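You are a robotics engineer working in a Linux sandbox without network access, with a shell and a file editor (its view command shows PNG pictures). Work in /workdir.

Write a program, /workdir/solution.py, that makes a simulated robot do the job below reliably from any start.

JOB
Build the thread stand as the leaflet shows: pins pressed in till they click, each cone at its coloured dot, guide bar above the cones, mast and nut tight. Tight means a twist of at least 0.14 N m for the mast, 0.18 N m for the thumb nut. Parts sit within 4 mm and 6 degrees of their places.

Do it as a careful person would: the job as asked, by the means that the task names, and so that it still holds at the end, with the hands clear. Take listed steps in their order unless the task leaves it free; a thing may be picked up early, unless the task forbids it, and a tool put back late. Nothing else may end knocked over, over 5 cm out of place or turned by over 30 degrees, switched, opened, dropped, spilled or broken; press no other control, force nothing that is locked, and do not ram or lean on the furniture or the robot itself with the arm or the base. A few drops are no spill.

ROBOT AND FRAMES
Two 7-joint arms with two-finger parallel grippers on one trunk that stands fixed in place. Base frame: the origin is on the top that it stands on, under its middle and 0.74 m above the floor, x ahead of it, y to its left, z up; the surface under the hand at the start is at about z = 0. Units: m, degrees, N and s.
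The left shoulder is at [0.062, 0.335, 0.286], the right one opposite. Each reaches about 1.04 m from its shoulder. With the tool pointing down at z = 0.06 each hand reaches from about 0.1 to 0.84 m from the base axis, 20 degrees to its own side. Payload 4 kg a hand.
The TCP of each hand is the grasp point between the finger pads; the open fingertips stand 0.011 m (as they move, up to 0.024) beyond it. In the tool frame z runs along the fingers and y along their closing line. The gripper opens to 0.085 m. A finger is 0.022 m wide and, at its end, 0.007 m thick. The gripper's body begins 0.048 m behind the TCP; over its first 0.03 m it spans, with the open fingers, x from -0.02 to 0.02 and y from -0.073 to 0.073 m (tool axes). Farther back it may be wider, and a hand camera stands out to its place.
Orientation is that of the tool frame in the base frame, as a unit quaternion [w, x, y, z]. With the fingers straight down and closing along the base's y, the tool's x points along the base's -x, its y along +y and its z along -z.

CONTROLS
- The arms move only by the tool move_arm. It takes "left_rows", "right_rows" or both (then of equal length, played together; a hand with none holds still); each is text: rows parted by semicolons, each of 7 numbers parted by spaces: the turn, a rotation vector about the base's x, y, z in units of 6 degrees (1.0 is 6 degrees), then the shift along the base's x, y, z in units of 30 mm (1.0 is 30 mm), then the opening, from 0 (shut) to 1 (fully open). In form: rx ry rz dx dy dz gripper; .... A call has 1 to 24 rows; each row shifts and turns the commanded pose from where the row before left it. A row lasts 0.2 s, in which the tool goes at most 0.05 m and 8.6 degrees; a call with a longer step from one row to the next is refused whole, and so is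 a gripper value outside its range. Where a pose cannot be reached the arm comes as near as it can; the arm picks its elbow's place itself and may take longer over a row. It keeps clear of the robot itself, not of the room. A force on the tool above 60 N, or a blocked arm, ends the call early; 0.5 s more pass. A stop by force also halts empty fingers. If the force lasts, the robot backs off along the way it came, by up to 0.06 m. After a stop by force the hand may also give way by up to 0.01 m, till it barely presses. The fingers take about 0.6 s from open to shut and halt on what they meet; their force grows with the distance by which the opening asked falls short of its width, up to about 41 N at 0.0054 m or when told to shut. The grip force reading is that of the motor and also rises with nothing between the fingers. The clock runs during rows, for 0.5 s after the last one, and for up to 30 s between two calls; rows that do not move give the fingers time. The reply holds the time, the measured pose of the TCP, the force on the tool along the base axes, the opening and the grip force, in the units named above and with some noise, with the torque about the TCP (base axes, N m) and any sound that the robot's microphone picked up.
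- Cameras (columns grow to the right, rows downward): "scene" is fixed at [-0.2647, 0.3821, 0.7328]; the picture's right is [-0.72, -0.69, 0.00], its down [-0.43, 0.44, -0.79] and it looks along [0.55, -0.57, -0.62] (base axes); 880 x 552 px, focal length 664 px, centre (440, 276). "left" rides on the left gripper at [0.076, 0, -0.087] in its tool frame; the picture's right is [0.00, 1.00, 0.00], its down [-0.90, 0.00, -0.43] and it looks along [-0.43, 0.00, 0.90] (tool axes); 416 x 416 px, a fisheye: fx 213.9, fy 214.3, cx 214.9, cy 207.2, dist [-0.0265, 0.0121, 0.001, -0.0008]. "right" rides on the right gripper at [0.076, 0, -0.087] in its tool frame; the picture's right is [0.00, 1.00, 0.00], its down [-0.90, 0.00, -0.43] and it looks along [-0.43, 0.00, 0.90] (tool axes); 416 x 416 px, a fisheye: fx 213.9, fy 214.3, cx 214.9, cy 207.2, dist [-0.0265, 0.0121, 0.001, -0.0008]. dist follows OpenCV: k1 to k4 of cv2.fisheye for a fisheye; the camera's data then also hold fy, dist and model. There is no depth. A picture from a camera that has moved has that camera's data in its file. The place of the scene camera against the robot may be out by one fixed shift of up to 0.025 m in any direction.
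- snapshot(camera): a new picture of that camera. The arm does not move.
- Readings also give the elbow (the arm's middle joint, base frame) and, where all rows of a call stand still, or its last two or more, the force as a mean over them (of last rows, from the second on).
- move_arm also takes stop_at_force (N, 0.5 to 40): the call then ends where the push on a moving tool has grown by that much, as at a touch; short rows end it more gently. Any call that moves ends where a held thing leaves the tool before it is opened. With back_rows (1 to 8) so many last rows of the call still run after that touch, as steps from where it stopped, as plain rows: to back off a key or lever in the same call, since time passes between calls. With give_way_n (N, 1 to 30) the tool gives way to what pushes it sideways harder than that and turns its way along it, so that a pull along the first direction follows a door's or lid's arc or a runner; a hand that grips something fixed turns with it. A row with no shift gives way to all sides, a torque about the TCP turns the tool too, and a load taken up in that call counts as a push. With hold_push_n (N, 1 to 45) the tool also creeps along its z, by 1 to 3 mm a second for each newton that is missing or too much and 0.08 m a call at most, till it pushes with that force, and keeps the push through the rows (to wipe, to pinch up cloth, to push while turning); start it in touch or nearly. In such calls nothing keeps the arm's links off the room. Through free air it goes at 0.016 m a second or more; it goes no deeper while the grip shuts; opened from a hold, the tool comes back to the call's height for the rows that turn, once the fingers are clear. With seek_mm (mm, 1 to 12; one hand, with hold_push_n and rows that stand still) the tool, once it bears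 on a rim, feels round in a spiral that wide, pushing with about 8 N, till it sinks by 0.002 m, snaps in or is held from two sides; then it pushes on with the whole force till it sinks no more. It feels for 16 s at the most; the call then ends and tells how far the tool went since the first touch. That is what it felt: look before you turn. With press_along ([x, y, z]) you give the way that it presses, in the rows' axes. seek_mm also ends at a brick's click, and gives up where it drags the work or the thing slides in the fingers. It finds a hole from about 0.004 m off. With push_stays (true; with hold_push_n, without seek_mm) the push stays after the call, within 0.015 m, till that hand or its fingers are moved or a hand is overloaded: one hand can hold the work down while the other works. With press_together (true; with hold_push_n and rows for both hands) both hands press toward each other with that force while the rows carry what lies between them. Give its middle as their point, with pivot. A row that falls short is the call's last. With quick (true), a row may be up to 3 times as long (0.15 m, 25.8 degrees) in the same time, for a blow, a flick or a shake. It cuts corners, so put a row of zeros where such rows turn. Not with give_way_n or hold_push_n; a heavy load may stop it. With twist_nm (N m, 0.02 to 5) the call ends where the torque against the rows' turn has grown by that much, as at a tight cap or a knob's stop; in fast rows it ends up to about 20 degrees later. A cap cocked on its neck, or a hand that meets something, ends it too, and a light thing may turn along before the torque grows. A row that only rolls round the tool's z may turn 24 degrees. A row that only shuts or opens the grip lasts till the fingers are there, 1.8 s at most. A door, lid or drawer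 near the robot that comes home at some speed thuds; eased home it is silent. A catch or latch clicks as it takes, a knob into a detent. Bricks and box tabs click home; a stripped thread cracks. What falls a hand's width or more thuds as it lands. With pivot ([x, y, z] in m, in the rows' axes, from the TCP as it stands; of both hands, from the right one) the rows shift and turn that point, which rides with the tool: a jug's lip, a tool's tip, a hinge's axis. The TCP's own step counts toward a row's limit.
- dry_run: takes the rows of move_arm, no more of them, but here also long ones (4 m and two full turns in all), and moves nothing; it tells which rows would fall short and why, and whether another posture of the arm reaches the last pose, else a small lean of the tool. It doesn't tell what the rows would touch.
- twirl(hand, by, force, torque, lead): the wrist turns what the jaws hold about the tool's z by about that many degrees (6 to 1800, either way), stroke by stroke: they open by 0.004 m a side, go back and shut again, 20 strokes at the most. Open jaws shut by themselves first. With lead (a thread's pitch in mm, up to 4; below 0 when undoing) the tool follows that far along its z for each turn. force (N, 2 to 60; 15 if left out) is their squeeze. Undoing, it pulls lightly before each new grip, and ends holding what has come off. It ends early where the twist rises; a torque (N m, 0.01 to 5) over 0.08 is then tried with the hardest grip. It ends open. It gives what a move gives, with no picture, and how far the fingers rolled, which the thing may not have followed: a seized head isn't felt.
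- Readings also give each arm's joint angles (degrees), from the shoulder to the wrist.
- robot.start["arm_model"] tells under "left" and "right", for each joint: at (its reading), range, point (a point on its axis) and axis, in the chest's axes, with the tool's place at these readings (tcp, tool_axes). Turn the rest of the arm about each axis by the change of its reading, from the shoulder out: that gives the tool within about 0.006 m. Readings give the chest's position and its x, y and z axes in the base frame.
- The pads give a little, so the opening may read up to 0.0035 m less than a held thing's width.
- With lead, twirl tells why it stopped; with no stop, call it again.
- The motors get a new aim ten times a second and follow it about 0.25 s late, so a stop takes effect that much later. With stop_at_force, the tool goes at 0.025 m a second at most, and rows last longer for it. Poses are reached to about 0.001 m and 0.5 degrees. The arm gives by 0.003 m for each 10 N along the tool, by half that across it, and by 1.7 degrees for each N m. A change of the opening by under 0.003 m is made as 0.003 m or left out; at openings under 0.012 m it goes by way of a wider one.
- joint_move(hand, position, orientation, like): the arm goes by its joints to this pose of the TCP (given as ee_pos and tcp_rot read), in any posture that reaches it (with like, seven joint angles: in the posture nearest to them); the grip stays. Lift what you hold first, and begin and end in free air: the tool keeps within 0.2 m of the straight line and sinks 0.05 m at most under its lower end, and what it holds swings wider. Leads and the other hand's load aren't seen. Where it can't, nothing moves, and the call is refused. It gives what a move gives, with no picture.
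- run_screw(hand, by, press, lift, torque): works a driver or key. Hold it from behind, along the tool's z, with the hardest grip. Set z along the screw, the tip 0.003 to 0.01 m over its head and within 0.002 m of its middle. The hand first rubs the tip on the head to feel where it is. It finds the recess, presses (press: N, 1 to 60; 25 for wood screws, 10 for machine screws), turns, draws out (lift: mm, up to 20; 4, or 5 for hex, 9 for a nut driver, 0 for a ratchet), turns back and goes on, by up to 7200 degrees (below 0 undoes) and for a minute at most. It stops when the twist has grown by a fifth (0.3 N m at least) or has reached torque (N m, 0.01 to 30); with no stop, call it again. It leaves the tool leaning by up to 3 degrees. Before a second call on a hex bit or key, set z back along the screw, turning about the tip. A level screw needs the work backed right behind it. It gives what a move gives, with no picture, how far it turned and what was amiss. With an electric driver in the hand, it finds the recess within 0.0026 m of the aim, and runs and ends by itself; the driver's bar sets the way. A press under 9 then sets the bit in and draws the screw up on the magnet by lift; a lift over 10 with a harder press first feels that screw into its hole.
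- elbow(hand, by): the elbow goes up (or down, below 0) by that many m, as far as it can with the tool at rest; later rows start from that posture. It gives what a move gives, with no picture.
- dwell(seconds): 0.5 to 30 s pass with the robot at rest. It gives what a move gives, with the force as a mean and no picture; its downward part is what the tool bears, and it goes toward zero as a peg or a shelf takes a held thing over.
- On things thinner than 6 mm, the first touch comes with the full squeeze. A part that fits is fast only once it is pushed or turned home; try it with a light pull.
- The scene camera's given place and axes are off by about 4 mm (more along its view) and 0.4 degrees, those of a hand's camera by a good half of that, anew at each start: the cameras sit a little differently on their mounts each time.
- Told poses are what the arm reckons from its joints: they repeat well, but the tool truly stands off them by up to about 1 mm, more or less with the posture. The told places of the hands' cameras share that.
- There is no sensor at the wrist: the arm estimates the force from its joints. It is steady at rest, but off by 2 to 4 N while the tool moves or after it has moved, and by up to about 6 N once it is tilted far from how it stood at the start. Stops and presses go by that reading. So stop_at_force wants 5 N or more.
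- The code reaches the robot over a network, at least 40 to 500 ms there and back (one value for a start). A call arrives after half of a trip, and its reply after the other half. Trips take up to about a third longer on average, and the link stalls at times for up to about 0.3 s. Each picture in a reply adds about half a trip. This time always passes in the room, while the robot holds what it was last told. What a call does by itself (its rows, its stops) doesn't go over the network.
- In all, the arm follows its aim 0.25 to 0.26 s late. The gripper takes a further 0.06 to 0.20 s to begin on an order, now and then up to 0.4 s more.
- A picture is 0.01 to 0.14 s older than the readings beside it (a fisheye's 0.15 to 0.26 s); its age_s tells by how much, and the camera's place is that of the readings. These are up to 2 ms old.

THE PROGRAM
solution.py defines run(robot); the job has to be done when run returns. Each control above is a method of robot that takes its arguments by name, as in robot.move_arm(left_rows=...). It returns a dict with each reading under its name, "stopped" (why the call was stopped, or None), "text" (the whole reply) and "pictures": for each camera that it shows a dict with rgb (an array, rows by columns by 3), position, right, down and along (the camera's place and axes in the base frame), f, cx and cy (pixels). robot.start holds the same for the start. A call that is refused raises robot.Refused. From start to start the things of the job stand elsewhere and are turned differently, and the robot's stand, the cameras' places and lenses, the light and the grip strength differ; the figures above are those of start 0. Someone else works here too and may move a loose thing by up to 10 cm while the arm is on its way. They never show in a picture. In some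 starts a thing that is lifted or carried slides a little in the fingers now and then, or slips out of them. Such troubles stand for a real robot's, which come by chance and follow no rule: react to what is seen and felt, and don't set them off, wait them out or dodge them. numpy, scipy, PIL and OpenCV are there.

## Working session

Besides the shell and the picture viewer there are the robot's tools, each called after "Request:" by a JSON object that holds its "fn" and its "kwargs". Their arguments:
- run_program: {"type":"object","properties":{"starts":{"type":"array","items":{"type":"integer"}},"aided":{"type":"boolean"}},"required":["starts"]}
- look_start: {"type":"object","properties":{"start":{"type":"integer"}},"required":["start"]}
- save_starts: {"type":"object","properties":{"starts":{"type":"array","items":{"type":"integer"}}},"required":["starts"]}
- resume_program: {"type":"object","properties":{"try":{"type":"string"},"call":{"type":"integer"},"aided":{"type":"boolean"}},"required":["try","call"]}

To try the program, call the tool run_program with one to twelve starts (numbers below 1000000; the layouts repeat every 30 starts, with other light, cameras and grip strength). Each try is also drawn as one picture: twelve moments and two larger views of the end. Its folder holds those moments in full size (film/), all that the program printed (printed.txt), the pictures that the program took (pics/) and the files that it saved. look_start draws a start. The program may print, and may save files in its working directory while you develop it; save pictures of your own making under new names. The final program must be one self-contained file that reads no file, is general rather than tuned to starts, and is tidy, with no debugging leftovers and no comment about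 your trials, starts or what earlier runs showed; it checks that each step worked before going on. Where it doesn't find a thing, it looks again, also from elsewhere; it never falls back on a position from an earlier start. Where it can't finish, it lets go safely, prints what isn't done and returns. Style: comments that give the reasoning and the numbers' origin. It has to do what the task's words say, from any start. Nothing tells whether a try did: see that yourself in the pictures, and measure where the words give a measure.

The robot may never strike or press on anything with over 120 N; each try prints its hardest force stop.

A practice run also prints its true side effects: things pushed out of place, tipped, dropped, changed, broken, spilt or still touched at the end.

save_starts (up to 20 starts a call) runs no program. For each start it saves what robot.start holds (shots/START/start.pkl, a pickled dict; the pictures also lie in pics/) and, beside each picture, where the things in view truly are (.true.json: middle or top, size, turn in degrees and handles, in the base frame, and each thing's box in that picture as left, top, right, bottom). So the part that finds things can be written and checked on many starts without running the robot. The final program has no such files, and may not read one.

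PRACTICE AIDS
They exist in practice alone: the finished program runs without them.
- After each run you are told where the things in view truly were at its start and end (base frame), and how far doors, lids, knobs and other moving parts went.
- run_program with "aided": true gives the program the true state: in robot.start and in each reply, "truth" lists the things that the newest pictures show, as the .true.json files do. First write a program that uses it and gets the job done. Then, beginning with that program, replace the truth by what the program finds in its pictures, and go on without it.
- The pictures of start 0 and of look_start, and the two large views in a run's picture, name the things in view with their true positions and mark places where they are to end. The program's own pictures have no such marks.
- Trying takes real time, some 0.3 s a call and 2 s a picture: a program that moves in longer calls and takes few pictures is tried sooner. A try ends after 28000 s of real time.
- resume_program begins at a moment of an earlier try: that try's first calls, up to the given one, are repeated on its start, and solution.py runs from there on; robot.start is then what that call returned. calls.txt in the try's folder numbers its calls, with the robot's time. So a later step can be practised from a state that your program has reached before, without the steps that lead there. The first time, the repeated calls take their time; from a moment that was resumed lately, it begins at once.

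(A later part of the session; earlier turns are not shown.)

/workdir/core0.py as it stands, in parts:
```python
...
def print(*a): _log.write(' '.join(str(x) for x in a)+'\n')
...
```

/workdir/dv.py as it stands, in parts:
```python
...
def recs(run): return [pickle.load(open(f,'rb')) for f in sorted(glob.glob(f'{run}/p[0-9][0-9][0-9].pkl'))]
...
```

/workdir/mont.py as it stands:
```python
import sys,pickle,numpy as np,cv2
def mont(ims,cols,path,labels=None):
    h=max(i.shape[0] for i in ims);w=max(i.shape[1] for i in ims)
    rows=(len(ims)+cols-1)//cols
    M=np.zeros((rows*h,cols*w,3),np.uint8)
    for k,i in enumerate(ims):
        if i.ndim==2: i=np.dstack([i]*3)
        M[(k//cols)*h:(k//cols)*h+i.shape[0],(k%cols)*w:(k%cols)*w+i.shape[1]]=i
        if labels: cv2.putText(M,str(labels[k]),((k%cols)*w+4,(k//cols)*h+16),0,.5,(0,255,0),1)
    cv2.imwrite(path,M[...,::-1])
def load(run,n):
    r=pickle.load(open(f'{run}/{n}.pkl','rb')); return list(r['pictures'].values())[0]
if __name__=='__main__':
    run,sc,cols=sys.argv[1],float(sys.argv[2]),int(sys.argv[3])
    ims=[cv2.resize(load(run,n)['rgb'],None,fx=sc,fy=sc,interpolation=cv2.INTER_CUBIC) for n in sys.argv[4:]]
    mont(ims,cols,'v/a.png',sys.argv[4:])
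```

```bash
cd /workdir; ls runs | grep 021; for s in 71 72 73 75 76 81; do ls runs/021_start$s 2>/dev/null | wc -l; tail -n 2 runs/021_start$s/log.txt 2>/dev/null | cut -c1-200; done; free -g; df -h /workdir | tail -1; du -sh runs; python3 st.py '021_*' | cut -c1-140 | sed 's/note //; s/TROUBLE the part slipped out of the fingers/SLIP/' | head -260
```

```text
021_start71
021_start72
021_start73
021_start74
021_start75
021_start76
021_start77
021_start78
021_start79
021_start80
021_start81
021_start82
30
  #102 move_arm {right_rows: 1x[0.00000 0.00000 0.00000 0.00000 0.00000 0.00000 0.00000]} | t=218.1 p=[0.4138, -0.1865, 0.1646] F=[1.5, 0.2, 1.0] w=0.0246 g=20.5 J=[20.6, 20.1, -1.4, 111.1, 0.5, 48.6,
width mast 24.6 25.0
28
   mast 0.0581 0.2246 0.6693233 [ 0.252 -0.004  0.   ]
   mast 0.0836 0.2365 0.96696335 [ 0.05  -0.266  0.   ]
26
  #82 joint_move {hand: right, position: [0.1496, -0.0102, 0.14], orientation: [0.0, 0.9628, 0.2702, 0.0], like: [74.4, 17.5, -0.0, 121.6, -0.0, 40.9, -43.0]} | t=152.5 p=[0.1495, -0.0101, 0.1395] F=[
  #84 snap p021 right cal0.14 real=221
31
TROUBLE the part slipped out of the fingers
  #112 snap p025 right trouble real=390
31
  #115 move_arm {right_rows: 4x[0.00000 0.00000 0.00000 0.00000 0.00000 1.01515 0.00000]} | t=203.1 p=[0.3791, -0.3675, 0.3732] F=[0.8, 0.9, -3.4] w=0.0 g=25.0 J=[-9.3, 1.7, 9.2, 93.9, -12.0, 86.9, 10
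  #116 move_arm {right_rows: 1x[0.00000 0.00000 0.00000 0.00000 0.00000 0.00000 1.00000]} | t=204.5 p=[0.38, -0.3671, 0.3727] F=[0.1, 1.0, -2.7] w=0.0852 g=0.1 J=[-9.3, 1.8, 9.2, 93.8, -12.0, 86.9, 10
28
plan 9.1469 right 0.0 [ 0.4677 -0.3371  0.012 ] 0 0
  #94 move_arm {right_rows: 1x[0.00000 0.00000 0.00000 0.00000 0.00000 0.00000 0.41176]} | t=221.5 p=[0.2978, -0.0665, 0.27] F=[1.1, -0.7, 0.1] w=0.0347 g=0.1 J=[47.0, 8.9, -0.7, 104.0, 0.0, 67.1, 130
               total        used        free      shared  buff/cache   available
Mem:               3           0           3           0           0           3
Swap:              0           0           0
/dev/vda        252G  6.5G   75G   8% /
4.8G	runs
021_start71 
021_start72 
021_start73 
021_start74 
   mast: #113 p026 FAULT inplace [ 0.2947 -0.1844  0.0562] 0
   mast: #117 p026 SLIP
   pin at 4: #180 p038 FAULT aside [ 0.4195 -0.0319  0.0998] 0
   pin at 4: #184 p038 SLIP
   pin at 4: #224 p050 inspect pin 0.41508147 [ 0.4192 -0.0314  0.048 ] 0 0
   seat at 4: #305 p057 SLIP
   seat at 4: #344 p069 inspect seat 0.6491763 [0.2264 0.0204 0.0065] 0 0
   seat at 4: #356 p070 SLIP
   seat at 4: #395 p082 inspect seat 0.6702253 [0.2471 0.1024 0.0065] 0 0
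   seat at 4: #416 p085 FAULT onbase [ 0.2801 -0.2765  0.1722] 0
   seat at 4: #420 p085 SLIP
   seat at 4: #460 p097 inspect seat 0.36662897 [ 0.2811 -0.2789  0.0243] 0 0
   seat at 4: 22 touches 27.7 27.1 27.8 23.5 23.0
   seat at 3: #596 p101 relay seat 41 left lean 12 12 upright 12 to [0.2842 0.1187 0.2467]
   seat at 3: #613 p102 down -0.0003 0 [ 2.7 -1.   1.4]
   seat at 3: #617 p102 relay seat 54 left lean 24 24 upright 24 to [0.3396 0.0468 0.2474]
   seat at 3: #631 p103 SLIP
   seat at 3: #671 p115 inspect seat 0.65011925 [0.3413 0.0347 0.0065] 0 0
   seat at 3: #681 p118 inspect seat 0.028112447 [0.2367 0.0849 0.0065] 0 0
   seat at 3: #690 p121 inspect seat 0.0020113515 [0.2958 0.068  0.0065] 0 0
   seat at 3: #702 p124 inspect seat 0.19559984 [ 0.2809 -0.2782  0.0345] 0 0
   seat at 3: 25 touches 29.0 28.7 28.6 28.5 28.8
   seat at 3: #870 p130 TROUBLE it does not go on
   seat at 3: #879 p131 down -0.0002 0 [-1.3 -0.4 -1.4]
   seat at 3: #920 p142 inspect seat 0.0144361695 [0.3956 0.0227 0.0065] 0 0
   seat at 3: #931 p145 inspect seat 0.059798867 [0.2389 0.0987 0.0558] 0 0
   seat at 3: #942 p148 inspect seat 0.048061397 [0.3127 0.0264 0.0256] 0 0
   seat at 3: #963 p152 TROUBLE the seat is no longer where it was
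   seat at 3: #1001 p164 inspect seat 0.7231162 [0.3729 0.0876 0.0065] 0 0
   seat at 3: #1011 p167 inspect seat 0.05699778 [0.3613 0.1291 0.0927] 0 0
   seat at 3: #1021 p170 inspect seat 0.00047064634 [0.3967 0.0953 0.0065] 0 0
   seat at 3: #1030 p173 inspect seat 0.04636291 [0.328  0.0758 0.0541] 0 0
   seat at 3: 25 touches 26.9 26.4 26.8 26.6 26.4
   seat at 3: #1194 p179 TROUBLE it does not go on
   seat at 3: #1203 p180 down -0.0008 0 [ 0.  -0.1 -1.3]
   seat at 3: #1244 p191 inspect seat 0.00047275503 [0.3884 0.1124 0.0065] 0 0
   seat at 3: #1253 p194 inspect seat 0.014678705 [0.32   0.1007 0.0065] 0 0
   seat at 3: #1262 p197 inspect seat 0.00021149773 [0.396  0.0976 0.0065] 0 0
   seat at 3: 25 touches 27.5 27.3 27.0 26.9 26.8
   seat at 3: #1442 p203 TROUBLE it does not go on
   seat at 3: #1443 p204 FAILED the seat at socket 3 failed 5 times
   seat at 3: #1451 p204 down -0.0007 1 [-1.2  0.6  4.2]
   blue cone at 4: #1475 p207 FAULT inplace [ 0.295  -0.3061  0.1274] 0
   blue cone at 4: #1479 p207 SLIP
   blue cone at 4: #1518 p219 inspect cone 0.1920401 [ 0.2967 -0.3093  0.0754] 0 0
   blue cone at 4: #1528 p222 inspect cone 0.1257404 [ 0.3109 -0.3396  0.031 ] 180 0
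   blue cone at 4: #1539 p225 inspect cone 0.1415263 [ 0.3164 -0.3318  0.031 ] 180 0
   cap at 4: #1563 p229 FAULT tumble [0.4464 0.0489 0.2373] 55
   cap at 4: #1567 p229 SLIP
   cap at 4: #1604 p241 inspect cap 0.55880046 [0.4396 0.0484 0.008 ] 0 0
   cap at 4: 3 touches 104 104 104
   nut: #1747 p259 skew 0.2443
021_start75 
   mast: #107 p024 FAULT aside [ 0.4304 -0.4438  0.0996] 0
   mast: #111 p024 SLIP
021_start76 
   mast: #109 p024 FAULT topple [ 0.3837 -0.3359  0.1007] 12
   mast: #113 p024 SLIP
021_start77 
   mast: #109 p024 FAULT topple [ 0.4838 -0.2401  0.1018] 12
   mast: #113 p024 SLIP
   mast: #152 p036 inspect mast 0.49978456 [ 0.5252 -0.2917  0.0114] 88 90
   mast: #152 p036 TROUBLE no hand gets at the mast
   mast: #188 p048 inspect mast 0.4727894 [ 0.525  -0.2709  0.0114] 88 91
   mast: #188 p048 TROUBLE no hand gets at the mast
   mast: #225 p060 inspect mast 0.48368666 [ 0.5252 -0.2906  0.0114] 88 91
   mast: #225 p060 TROUBLE no hand gets at the mast
   mast: #261 p072 inspect mast 0.47646928 [ 0.5248 -0.2729  0.0114] 88 90
   mast: #261 p072 TROUBLE no hand gets at the mast
   mast: #262 p073 FAILED the mast failed 5 times
   pin at 1: #284 p076 FAULT onbase [ 0.2768 -0.0831  0.0879] 3
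   pin at 1: #288 p076 SLIP
   pin at 1: #327 p088 inspect pin 0.4503989 [ 0.263  -0.0206  0.024 ] 64 -73
   pin at 1: #359 p091 slide -0.1971
   pin at 1: 3 touches 35.8 27.8 20.2
   seat at 1: #409 p095 TROUBLE the seat is no longer where it was
   seat at 1: #447 p107 inspect pin 0.5674345 [ 0.2564 -0.0253  0.0209] 88 103
   seat at 1: #457 p110 inspect pin 0.14009301 [ 0.2456 -0.0038  0.0938] 0 0
   seat at 1: #467 p113 inspect pin 0.56192684 [ 0.4424 -0.3264  0.0293] 80 93
   seat at 1: #478 p116 inspect seat 0.6235415 [ 0.1696 -0.0264  0.0065] 0 0
   seat at 1: 16 touches 23.6 23.8 23.8 23.3 23.2
   cap at 1: #702 p133 FAULT tumble [0.4216 0.0074 0.2336] 55
   cap at 1: #706 p133 SLIP
   cap at 1: #743 p145 inspect pin 0.53687006 [ 0.4418 -0.3071  0.0342] 78 92
   cap at 1: #752 p148 inspect cap 0.60156435 [ 0.4356 -0.0427  0.008 ] 0 0
   cap at 1: 6 touches 112 112 112 112 112 98.5
   cap at 2: #827 p153 FAULT tumble [0.4168 0.1342 0.2293] 45
   cap at 2: #831 p153 SLIP
   cap at 2: #868 p165 inspect pin 0.3547554 [ 0.2544 -0.0249  0.0182] 82 102
   cap at 2: #877 p168 inspect cap 0.62531394 [0.3578 0.1413 0.008 ] 180 0
021_start78 
   mast: #107 p024 FAULT aside [ 0.362  -0.299   0.0992] 0
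   mast: #111 p024 SLIP
   mast: #150 p036 inspect mast 0.4888838 [ 0.3622 -0.2996  0.086 ] 0 0
   pin at 4: #221 p044 FAULT onbase [ 0.2416 -0.2923  0.0876] 3
   pin at 4: #225 p044 SLIP
   pin at 4: #267 p056 inspect pin 0.16005103 [ 0.2239 -0.2683  0.048 ] 0 0
   pin at 4: #280 p059 inspect pin 0.4656942 [ 0.1627 -0.2258  0.0151] 78 18
   pin at 3: #334 p065 FAULT inplace [ 0.2348 -0.2471  0.0474] 0
   pin at 3: #338 p065 SLIP
   pin at 3: #380 p077 inspect pin 0.30921176 [ 0.2341 -0.246   0.0751] 0 0
   pin at 3: #392 p080 inspect pin 0.6089691 [ 0.1638 -0.2262  0.0142] 78 19
   pin at 3: #403 p080 pressed True 0.0162 True [-0.2  0.8  9.8]
   seat at 3: 2 touches 26.8 16.0
   blue cone at 4: #493 p091 FAULT onbase [ 0.2415 -0.288   0.1722] 0
   blue cone at 4: #497 p091 SLIP
   blue cone at 4: #539 p103 inspect pin 0.47665918 [ 0.1649 -0.2256  0.0151] 76 19
   blue cone at 4: #550 p106 inspect cone 0.38215497 [ 0.3029 -0.2236  0.019 ] 95 -23
   blue cone at 4: #550 p106 relay cone 188 right lean -30 65 upright 65 to [0.336  0.0112 0.2617]
   blue cone at 4: #566 p107 down 0.0095 0 [ 0.  -0.3  3.2]
   blue cone at 4: #580 p110 inspect cone 0.5426597 [0.3163 0.0225 0.031 ] 0 0
   cap at 4: #656 p119 FAULT tumble [0.3717 0.0705 0.2327] 55
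   cap at 4: #660 p119 SLIP
   cap at 4: #701 p131 inspect pin 0.45079228 [ 0.1649 -0.2256  0.0147] 78 20
   cap at 4: #712 p134 inspect cap 0.519987 [ 0.4611 -0.03    0.008 ] 0 0
   cap at 3: #763 p141 FAULT onbase [ 0.2333 -0.2771  0.1713] 0
   cap at 3: #767 p141 SLIP
   cap at 3: #811 p153 inspect pin 0.62299347 [ 0.1624 -0.2262  0.0138] 78 19
   cap at 3: #825 p156 inspect cap 0.19840659 [ 0.1329 -0.228   0.0118] 117 105
   cap at 3: #837 p159 inspect cap 0.009674481 [ 0.3642 -0.1484  0.0118] 117 2
   cap at 3: #848 p162 inspect cap 0.03880133 [ 0.3404 -0.1387  0.0542] 180 0
   bar: #889 p168 FAULT skew -9
   bar: 2 touches 187 166
   nut: #917 p172 FAULT inplace [ 0.237  -0.1956  0.2168] 0
   nut: #921 p172 SLIP
   nut: #963 p184 inspect pin 0.43157515 [ 0.1627 -0.226   0.0156] 76 20
   nut: #974 p187 inspect nut 0.3291736 [ 0.1802 -0.4438  0.0135] 90 54
   nut: #974 p187 relay cone 81 right lean -36 -36 upright -36 to [ 0.298  -0.4487  0.2752]
   nut: #990 p188 down -0.0 0 [-0.4 -0.4 -1.2]
   nut: #994 p188 relay nut 375 right lean 60 60 upright 150 to [ 0.2757 -0.5762  0.2436]
   nut: #1001 p189 TROUBLE the fingers did not close on the nut
   nut: #1042 p201 inspect pin 0.41166303 [ 0.1651 -0.2256  0.0133] 80 20
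   nut: #1053 p204 inspect nut 0.30361474 [ 0.3127 -0.442   0.0135] 90 26
   nut: #1053 p204 relay cone 69 right lean -36 -36 upright -36 to [ 0.2899 -0.5606  0.2752]
   nut: #1069 p205 down 0.0002 0 [-2.5  1.7  1. ]
   nut: #1073 p205 relay nut 70 right lean -30 60 upright 60 to [ 0.1899 -0.6608  0.2416]
   nut: #1080 p206 TROUBLE the fingers did not close on the nut
   nut: #1121 p218 inspect pin 0.41052988 [ 0.1629 -0.2276  0.0124] 80 19
   nut: #1132 p221 inspect nut 0.29042828 [ 0.2996 -0.5631  0.0135] 90 169
   nut: #1132 p221 relay cone 46 right lean -12 -12 upright -12 to [ 0.2202 -0.6506  0.2749]
   nut: #1148 p222 down -0.0003 0 [ 0.4 -1.8  0.8]
   nut: #1152 p222 relay nut 252 right lean -10 65 upright 80 to [ 0.3614 -0.4837  0.2402]
   nut: #1159 p223 TROUBLE the fingers did not close on the nut
   nut: #1201 p235 inspect pin 0.41281745 [ 0.1618 -0.2258  0.0173] 78 19
   nut: #1212 p238 inspect nut 0.26869786 [ 0.2331 -0.6544  0.0135] 90 159
   nut: #1221 p241 inspect nut 0.26078367 [ 0.2324 -0.6429  0.0135] 90 66
   nut: #1230 p244 inspect nut 0.2712716 [ 0.2138 -0.6442  0.0135] 90 170
   nut: #1230 p244 relay cone 84 right lean 24 24 upright 24 to [ 0.2875 -0.5555  0.2756]
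   nut: #1246 p245 down 0.0001 0 [0.5 0.5 0.3]
   nut: #1250 p245 relay nut 156 right lean -40 50 upright 50 to [ 0.3057 -0.6654  0.244 ]
   nut: #1257 p246 TROUBLE the fingers did not close on the nut
   nut: #1258 p247 FAILED the nut failed 5 times
021_start79 
   mast: #107 p024 FAULT aside [ 0.4565 -0.3042  0.1003] 0
   mast: #111 p024 SLIP
   mast: #150 p036 inspect mast 0.5422768 [ 0.4655 -0.3111  0.086 ] 0 0
   mast: #179 p039 slide -13.7997
   mast: 3 touches 30.2 16.2 16.1
   mast: #185 p039 TROUBLE it does not go on
   mast: #199 p040 down -0.0 0 [-0.4  0.3 -1.4]
   mast: #239 p051 inspect mast 0.46816888 [ 0.4599 -0.3009  0.086 ] 0 0
   mast: 2 touches 0.0 20.1
   pin at 3: #311 p058 FAULT aside [ 0.3976 -0.1771  0.1004] 0
   pin at 3: #315 p058 SLIP
   pin at 3: #353 p070 inspect pin 0.44995093 [ 0.397  -0.1765  0.048 ] 0 0
   pin at 2: #401 p074 FAULT aside [0.4701 0.0617 0.0997] 0
   pin at 2: #405 p074 SLIP
   pin at 2: #444 p086 inspect pin 0.49623463 [0.4693 0.0606 0.048 ] 0 0
   pin at 2: #454 p087 SLIP
   pin at 2: #495 p099 inspect pin 0.40568304 [0.4696 0.0613 0.048 ] 0 0
   pin at 2: #526 p102 slide 1.2003
   pin at 2: 3 touches 27.4 29.2 21.8
   green cone at 3: #621 p111 SLIP
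   green cone at 3: #661 p123 inspect cone 0.7890343 [ 0.3658 -0.4178  0.019 ] 95 5
   green cone at 3: #661 p123 relay cone 80 right lean -30 65 upright 65 to [0.1898 0.4129 0.2516]
   green cone at 3: #676 p124 down 0.0009 0 [-0.3  1.1  3.9]
   green cone at 3: #691 p126 inspect cone 0.6650304 [0.1789 0.4206 0.031 ] 0 0
   cap at 3: #768 p135 FAULT tumble [0.3529 0.0009 0.2321] 52
   cap at 3: #772 p135 SLIP
   cap at 3: #811 p147 inspect cap 0.5466123 [0.334  0.0171 0.008 ] 0 0
   cap at 2: #854 p152 SLIP
   cap at 2: #894 p164 inspect cap 0.49850836 [0.3864 0.0413 0.008 ] 0 0
   cap at 2: #914 p167 FAULT onbase [ 0.2421 -0.1522  0.1715] 0
   cap at 2: #918 p167 SLIP
   cap at 2: #959 p179 inspect cap 0.506116 [ 0.2431 -0.1598  0.024 ] 0 0
   bar: #1010 p186 FAULT skew 9
   nut: #1032 p188 FAULT tumble [0.4633 0.1913 0.2325] 55
   nut: #1036 p188 SLIP
   nut: #1078 p200 inspect cap 0.049329277 [0.1193 0.2733 0.0704] 117 -106
   nut: #1094 p203 inspect cap 0.28812277 [ 0.242  -0.1604  0.0244] 0 0
   nut: #1105 p206 inspect nut 0.73993 [0.4007 0.0624 0.008 ] 0 0
   nut: #1184 p217 skew 10.7874
   nut: #1202 p219 TROUBLE the bar is no longer where it was
   nut: #1244 p231 inspect cap 0.50689006 [ 0.2429 -0.1596  0.0253] 0 0
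   nut: #1266 p235 skew 10.4394
   nut: #1284 p237 TROUBLE the bar is no longer where it was
   nut: #1326 p249 inspect cap 0.3912219 [ 0.2436 -0.1607  0.0244] 0 0
   nut: #1348 p253 skew 11.4282
   nut: #1367 p255 TROUBLE the bar is no longer where it was
   nut: #1409 p267 inspect cap 0.44087696 [ 0.242  -0.16    0.0236] 0 0
   nut: #1432 p271 skew 11.1282
   nut: #1450 p273 TROUBLE the bar is no longer where it was
   nut: #1451 p274 FAILED the nut failed 5 times
021_start80 
   mast: #109 p024 FAULT topple [ 0.4376 -0.3674  0.1019] 12
   mast: #113 p024 SLIP
   mast: #152 p036 inspect mast 0.5180683 [ 0.3981 -0.4897  0.0114] 88 -111
   mast: #161 p039 inspect cone 0.6195865 [ 0.368  -0.4922  0.031 ] 0 0
   mast: #170 p042 inspect cone 0.6655226 [ 0.4424 -0.6047  0.031 ] 0 0
   mast: #170 p042 relay mast 475 right lean 60 60 upright 148 to [0.2026 0.4036 0.2439]
   mast: #191 p043 down 0.0055 88 [-0.1 -1.3 -1. ]
   mast: #204 p045 inspect mast 0.42935807 [0.1794 0.4208 0.0114] 88 144
   mast: #204 p045 relay mast 325 right lean 40 40 upright 128 to [0.1797 0.4202 0.2481]
   mast: #220 p046 down -0.0001 88 [-1.  -0.3 -1.7]
   mast: #233 p048 inspect mast 0.45157677 [0.1825 0.4196 0.0114] 88 145
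   mast: #233 p048 relay mast 326 right lean 40 40 upright 128 to [0.1963 0.4082 0.2481]
   mast: #249 p049 down -0.0003 88 [-0.8 -0.2 -2.2]
   mast: #264 p052 inspect mast 0.45194307 [0.18   0.4239 0.0172] 92 144
   mast: #264 p052 relay mast 332 right lean 50 50 upright 142 to [0.1803 0.4198 0.2464]
   mast: #281 p053 down 0.0025 92 [-1.  -0.4 -1.4]
   mast: #294 p055 inspect mast 0.47135797 [0.1797 0.421  0.0114] 88 145
   mast: #294 p055 relay mast 324 right lean 40 40 upright 128 to [0.1963 0.4082 0.2481]
   mast: #311 p056 down -0.0002 88 [-0.6 -1.1 -2.5]
   mast: #323 p058 inspect mast 0.44890428 [0.1818 0.4199 0.0114] 88 144
   mast: #323 p058 TROUBLE no arm can take the mast to its place
   mast: #361 p070 inspect mast 0.26787814 [ 0.5085 -0.2882  0.0514] 104 -82
   mast: #373 p073 inspect mast 0.45465413 [0.1836 0.4186 0.0114] 88 143
   mast: #373 p073 relay mast 327 right lean -40 -40 upright -128 to [ 0.2477 -0.6499  0.2481]
   mast: #392 p074 down -0.0025 88 [ 0.3 -2.6 -2.9]
   mast: #408 p077 inspect mast 0.5622114 [ 0.2445 -0.6468  0.0114] 88 162
   pin at 1: #478 p085 FAULT onbase [ 0.3109 -0.0664  0.0878] 3
   pin at 1: #482 p085 SLIP
   pin at 1: #520 p097 inspect pin 0.13070862 [ 0.3174 -0.0654  0.048 ] 0 0
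   pin at 1: #530 p100 inspect pin 0.5552148 [ 0.2093 -0.1302  0.004 ] 90 146
   red cone at 1: #680 p117 FAULT onbase [ 0.311  -0.0622  0.1725] 0
   red cone at 1: #684 p117 SLIP
   red cone at 1: #725 p129 inspect pin 0.57233995 [ 0.21   -0.1304  0.004 ] 90 145
   red cone at 1: #737 p132 inspect cone 0.685939 [ 0.336  -0.108   0.0328] 95 -63
   red cone at 1: #737 p132 relay cone 193 right lean 60 -35 upright -35 to [0.302  0.0994 0.2781]
   red cone at 1: #753 p133 TROUBLE the right arm cannot swing there: it found no way there; nothing moved
   red cone at 1: #760 p134 down 0.0138 95 [-3.   0.5 -2. ]
   red cone at 1: #800 p145 inspect pin 0.54870677 [ 0.2098 -0.1307  0.004 ] 90 146
   red cone at 1: #812 p148 inspect cone 0.71683854 [ 0.3362 -0.1073  0.0332] 95 -63
   red cone at 1: #812 p148 relay cone 175 right lean 60 -35 upright -35 to [ 0.42   -0.5935  0.2781]
   red cone at 1: #829 p149 down 0.0007 0 [-1.8  1.2  0.3]
   red cone at 1: #843 p152 inspect cone 0.70853424 [ 0.4203 -0.6012  0.031 ] 0 0
   cap at 1: #918 p161 FAULT tumble [ 0.3543 -0.076   0.2323] 55
   cap at 1: #922 p161 SLIP
   cap at 1: #958 p173 inspect pin 0.56671375 [ 0.2096 -0.1307  0.004 ] 90 146
   cap at 1: #970 p176 inspect cap 0.35134056 [ 0.3851 -0.0673  0.0118] 117 137
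   cap at 3: #1019 p183 FAULT inplace [ 0.3005 -0.2071  0.1397] 0
   cap at 3: #1023 p183 SLIP
   cap at 3: #1062 p195 inspect pin 0.5507627 [ 0.2091 -0.1298  0.004 ] 90 145
   cap at 3: #1074 p198 inspect cap 0.3945508 [ 0.3849 -0.0684  0.0118] 117 137
   cap at 3: #1089 p201 inspect cap 0.21649607 [ 0.2033 -0.1378  0.0118] 117 -122
   cap at 3: #1099 p204 inspect cap 0.114710145 [ 0.1747 -0.1198  0.0118] 117 -128
```

```bash
cd /workdir && (dmesg 2>/dev/null | grep -iE 'oom|killed' | tail -8); python3 st.py '021_start80' | cut -c1-140 | sed 's/note //; s/TROUBLE the part slipped out of the fingers/SLIP/' | grep -v 'inspect pin' | tail -22; python3 st.py '021_start82' | cut -c1-140 | sed 's/note //; s/TROUBLE the part slipped out of the fingers/SLIP/' | grep -v 'inspect.* 0\.[01]'| head -70; python3 - <<'E'
import dv
for run,ks in (('021_start78',(173,184,247)),('021_start80',(222,235,260)),('021_start82',())):
    R=dv.recs('runs/'+run); last=None
    for k,r in enumerate(R):
        t=[(x['centre'],x.get('tilt')) for x in (r['truth'] or []) if 'nut' in x['name']]
        if t and t!=last: print(run,k,r['tag'],t); last=t
E
```

```text
   nut: #1397 p271 relay cone 22 right lean 0 0 upright 0 to [ 0.354  -0.58    0.2732]
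   nut: #1413 p272 down -0.0003 0 [-0.7  2.1  1.9]
   nut: #1417 p272 relay nut 64 right lean -30 60 upright 60 to [0.135  0.104  0.2416]
   nut: #1424 p273 TROUBLE the fingers did not close on the nut
   nut: #1477 p288 inspect cap 0.6088514 [ 0.3613 -0.2484  0.0209] 0 0
   nut: #1488 p291 inspect cap 0.41782674 [ 0.3853 -0.0689  0.0118] 117 134
   nut: #1499 p294 inspect nut 0.26443502 [ 0.3631 -0.5691  0.0135] 90 22
   nut: #1508 p297 inspect nut 0.26196852 [ 0.344  -0.5807  0.0135] 90 -5
   nut: #1517 p300 inspect nut 0.28795707 [ 0.3684 -0.5769  0.0135] 90 40
   nut: #1517 p300 relay cone 70 right lean -36 -36 upright -36 to [ 0.3821 -0.4536  0.2752]
   nut: #1533 p301 down -0.0003 0 [-0.9  0.5  1.8]
   nut: #1537 p301 relay nut 60 right lean -30 60 upright 60 to [0.1943 0.1754 0.2416]
   nut: #1544 p302 TROUBLE the fingers did not close on the nut
   nut: #1598 p317 inspect cap 0.6838677 [ 0.3613 -0.2482  0.008 ] 180 0
   nut: #1610 p320 inspect cap 0.291052 [ 0.386  -0.0758  0.0118] 117 166
   nut: #1619 p323 inspect nut 0.2688174 [ 0.3718 -0.4684  0.0135] 90 23
   nut: #1628 p326 inspect nut 0.30256066 [ 0.3713 -0.4691  0.0135] 90 19
   nut: #1628 p326 relay cone 45 right lean 12 12 upright 12 to [ 0.4211 -0.5725  0.2749]
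   nut: #1644 p327 down -0.0002 0 [ 0.7  2.3 -0.3]
   nut: #1648 p327 relay nut 96 right lean -10 65 upright 80 to [0.1905 0.1859 0.2402]
   nut: #1655 p328 TROUBLE the fingers did not close on the nut
   nut: #1656 p329 FAILED the nut failed 5 times
021_start82 
   mast: #109 p024 FAULT topple [ 0.3914 -0.2661  0.1012] 12
   mast: #113 p024 SLIP
   pin at 4: #311 p054 FAULT onbase [ 0.2203 -0.1872  0.0882] 3
   pin at 4: #315 p054 SLIP
   pin at 4: #383 p069 slide 0.1008
   pin at 4: 3 touches 26.4 28.1 21.3
   pin at 2: #413 p070 FAULT aside [ 0.4914 -0.0398  0.101 ] 0
   pin at 2: #417 p070 SLIP
   seat at 4: #512 p088 FAULT onbase [ 0.2305 -0.1914  0.1718] 0
   seat at 4: #516 p088 SLIP
   seat at 4: 25 touches 35.8 30.4 30.6 25.6 25.6
   seat at 4: #760 p115 TROUBLE it does not go on
   seat at 4: #768 p116 down -0.0002 0 [ 1.5 -0.6  1.1]
   seat at 4: 25 touches 27.5 27.5 26.0 24.7 24.7
   seat at 4: #971 p133 TROUBLE it does not go on
   seat at 4: #979 p134 down 0.0024 0 [ 0.2  1.2 -1.7]
   seat at 4: #1048 p149 TROUBLE the right arm cannot swing there: it found no way there; nothing moved
   seat at 4: #1055 p150 down -0.0 0 [-2.3  2.4  1.7]
   seat at 4: 25 touches 28.5 28.4 28.3 27.9 27.8
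   seat at 4: #1262 p167 TROUBLE it does not go on
   seat at 4: #1263 p168 FAILED the seat at socket 4 failed 5 times
   seat at 4: #1270 p168 down 0.0007 0 [-0.3 -1.2 -0.4]
   cap at 2: #1356 p179 FAULT onbase [ 0.2097 -0.364   0.1723] 0
   cap at 2: #1360 p179 SLIP
   bar: #1465 p201 FAULT skew -9
   nut: #1486 p203 FAULT tumble [0.4169 0.0812 0.2328] 55
   nut: #1490 p203 SLIP
   nut: #1604 p233 TROUBLE it does not go on
   nut: #1612 p234 down -0.0001 0 [ 1.6 -0.5  2.1]
   nut: p242 survey base jump [ 0.32 -2.66 -0.22 -0.27]
   nut: #1885 p278 skew -13.4516
   nut: #1904 p280 TROUBLE the bar is no longer where it was
   nut: #1979 p299 skew 6.7807
   nut: #1998 p301 TROUBLE the bar is no longer where it was
   nut: #2110 p329 skew -15.5225
   nut: #2128 p331 TROUBLE the bar is no longer where it was
   nut: #2129 p332 FAILED the nut failed 5 times
```

```bash
cd /workdir && python3 lg.py 021_start79 1183 1203 | cut -c1-250; grep -h -B1 -A0 REFUSED runs/021_start80/log.txt | cut -c1-330 | tail -8; python3 dv.py runs/021_start79 1 4 215 216 218 219
```

```text
  #1184 snap p217 left close bar real=4293
base fit 0.3281 [0.4923 0.    ] -0.0484
note skew 10.7874
twirl -120 483
  #1185 {left: 1x[0.43]} | t=3097.2 p=[0.1997, -0.0725, 0.2159] F=[1.2, -0.8, 1.4] w=0.0369 g=0.1 J=[68.7, 21.1, -2.7, 98.1, 1.0, 60.7, 115.5] stop=None []
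  #1186 joint_move {hand: left, like: [69.2, 19.5, 0.0, 92.3, 0.0, 68.2, 116.8]} | t=3099.5 p=[0.2138, -0.0743, 0.256] F=[0.2, 0.3, 0.9] w=0.0369 g=0.1 J=[66.9, 19.5, -2.7, 92.4, 0.9, 68.0, 116.2] stop=None []
  #1187 {left: 1x[0.00 0.00 -1.00 0.43]} | t=3100.6 p=[0.2139, -0.0738, 0.2261] F=[-0.4, 0.9, 2.0] w=0.0369 g=0.0 J=[66.6, 21.2, -3.2, 95.8, 1.2, 62.9, 116.0] stop=None []
  #1189 snap p218 left twirl nut real=4301
base fit 0.306 [-0.1674  0.    ] 0.0
  #1190 {left: 1x[-0.43]} | t=3103.9 p=[0.2137, -0.0736, 0.2263] F=[-0.3, 0.9, 1.7] w=0.0369 g=0.0 J=[66.6, 21.1, -3.1, 95.9, 1.2, 62.9, 116.0] stop=None []
  #1191 {left: 5x[0.00 0.00 -0.13 0.43], stop_at_force: 6} | t=3105.9 p=[0.2137, -0.074, 0.2057] F=[0.8, 0.1, 2.4] w=0.0369 g=0.0 J=[66.5, 22.6, -3.4, 98.0, 1.4, 59.4, 115.7] stop=None []
  #1192 twirl {hand: left, by: -120, force: 15, torque: 0.48, lead: -1.0} | t=3117.8 p=[0.2138, -0.0748, 0.2061] F=[-0.2, -0.2, 0.8] w=0.0424 g=0.1 J=[82.9, 22.9, 19.2, 98.2, -8.3, 60.2, 5.1] stop=None [fingers rolled: -120.0, strokes: 2]
twirled 0.0424  [0.03, 0.37, -0.23] / right_width: 0.0851 / right_gripper_force: 0.0 / right_joint angles: [0.0, -9.9, 0.2, 54.8, 0.0, 80.3, 44.9] / right_elbow: [-0.0121, -0.3351, 0.7001] / chest position: [-0.0, -0.0, 0.2857] / chest axes: [[1.0, 0
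  #1193 {left: 1x[0.43]} | t=3119.3 p=[0.2138, -0.0748, 0.2061] F=[-0.2, -0.2, 1.0] w=0.0372 g=0.0 J=[82.9, 22.9, 19.2, 98.3, -8.3, 60.2, 5.1] stop=None []
  #1194 {left: 1x[0 0.02 0.67 0.43]} | t=3120.4 p=[0.213, -0.074, 0.2263] F=[-0.1, -1.1, -0.2] w=0.0372 g=0.1 J=[83.1, 21.4, 19.3, 96.4, -7.5, 63.4, 4.4] stop=None []
  #1195 joint_move {hand: left, like: [66.6, 21.1, -3.1, 95.9, 1.2, 62.9, 116.0]} | t=3127.1 p=[0.2133, -0.074, 0.2254] F=[0.0, -0.5, 0.7] w=0.0372 g=0.0 J=[65.9, 21.4, -4.5, 95.7, 2.0, 62.9, 114.7] stop=None []
  #1196 {left: 1x[0.00 0.00 1.00 0.43]} | t=3128.3 p=[0.2129, -0.0735, 0.2566] F=[2.0, -0.3, -0.1] w=0.0372 g=0.0 J=[65.6, 19.5, -5.0, 92.4, 2.0, 68.1, 114.7] stop=None []
  #1197 {left: 1x[0.32]} | t=3129.7 p=[0.213, -0.0734, 0.2558] F=[1.5, -0.3, 0.5] w=0.0283 g=0.1 J=[65.5, 19.6, -5.1, 92.4, 2.0, 68.1, 115.2] stop=None []
  #1198 joint_move {hand: left, like: [69.2, 10.5, 0.0, 99.3, 0.0, 70.2, -0.3]} | t=3136.6 p=[0.1923, -0.0183, 0.2833] F=[0.0, -0.3, 1.1] w=0.0283 g=0.0 J=[70.0, 10.3, 1.2, 99.5, -0.2, 69.9, 0.3] stop=None []
  #1199 dry {'left': '3x[0.00 0.00 -1.00 0.32]'} every row is in reach
  #1200 {left: 3x[0.00 0.00 -0.67 0.32]} | t=3138.8 p=[0.1924, -0.0174, 0.2222] F=[0.2, -0.2, 1.5] w=0.0283 g=0.0 J=[69.4, 14.0, 0.5, 107.1, -0.1, 58.8, 0.2] stop=None []
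  #1202 snap p219 left hover bar real=4387
hover bar 0.2132 [-0.8268  2.067 ] 0.8854
TROUBLE the bar is no longer where it was
  #1203 snap p220 left trouble real=4389
  #384 move_arm {right_rows: 10x[0.00000 0.00000 0.00000 0.00000 0.00000 0.63333 0.00000]} | t=1060.2 p=[0.1831, 0.4187, 0.2481] F=[-1.1, -0.3, -4.4] w=0.0116 g=34.8 J=[65.1, 63.3, -3.3, 25.0, -36.1, 82.8, -101.4] stop=None []
  #385 joint_move {'hand': 'right', 'position': [0.502, -0.3661, 0.3679], 'orientation': [-0.0377, 0.9924, -0.1151, -0.0213], 'like': [-12.8, 19.9, -8.0, 71.3, -1.7, 91.4, -8.0]} REFUSED it found no way there; nothing moved
--
  #749 move_arm {right_rows: 9x[0.00000 0.00000 0.00000 0.00000 0.00000 0.65267 0.00000]} | t=2030.5 p=[0.3483, -0.1324, 0.2458] F=[-3.2, -1.3, -3.8] w=0.0364 g=35.1 J=[11.4, 32.2, 24.6, 111.3, 127.7, -93.7, -23.7] stop=None []
  #750 joint_move {'hand': 'right', 'position': [0.302, 0.0994, 0.2781], 'orientation': [0.297, -0.1492, 0.942, 0.047], 'like': [79.0, 15.3, -0.0, 105.3, 41.7, 48.9, 93.8]} REFUSED it found no way there; nothing moved
  #751 joint_move {hand: right, position: [0.5119, 0.114, 0.272], orientation: [0.1816, 0.1093, 0.8927, 0.3978], like: [45.2, 23.8, 12.3, 108.3, 84.7, -22.4, 35.1]} | t=2036.3 p=[0.5113, 0.1142, 0.2727] F=[-4.9, 3.1, -1.7] w=0.0364 g=35.1 J=[42.8, 23.2, 9.3, 108.3, 86.4, -21.3, 33.9] stop=None []
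  #752 joint_move {'hand': 'right', 'position': [0.302, 0.0994, 0.2781], 'orientation': [0.297, -0.1492, 0.942, 0.047], 'like': [79.0, 15.3, -0.0, 105.3, 41.7, 48.9, 93.8]} REFUSED it found no way there; nothing moved
  #753 joint_move {'hand': 'right', 'position': [0.4557, 0.1477, 0.2974], 'orientation': [0.3241, 0.009, 0.9081, 0.265], 'like': [60.9, 19.3, 4.6, 106.8, 64.0, 13.8, 63.9]} REFUSED it found no way there; nothing moved
```

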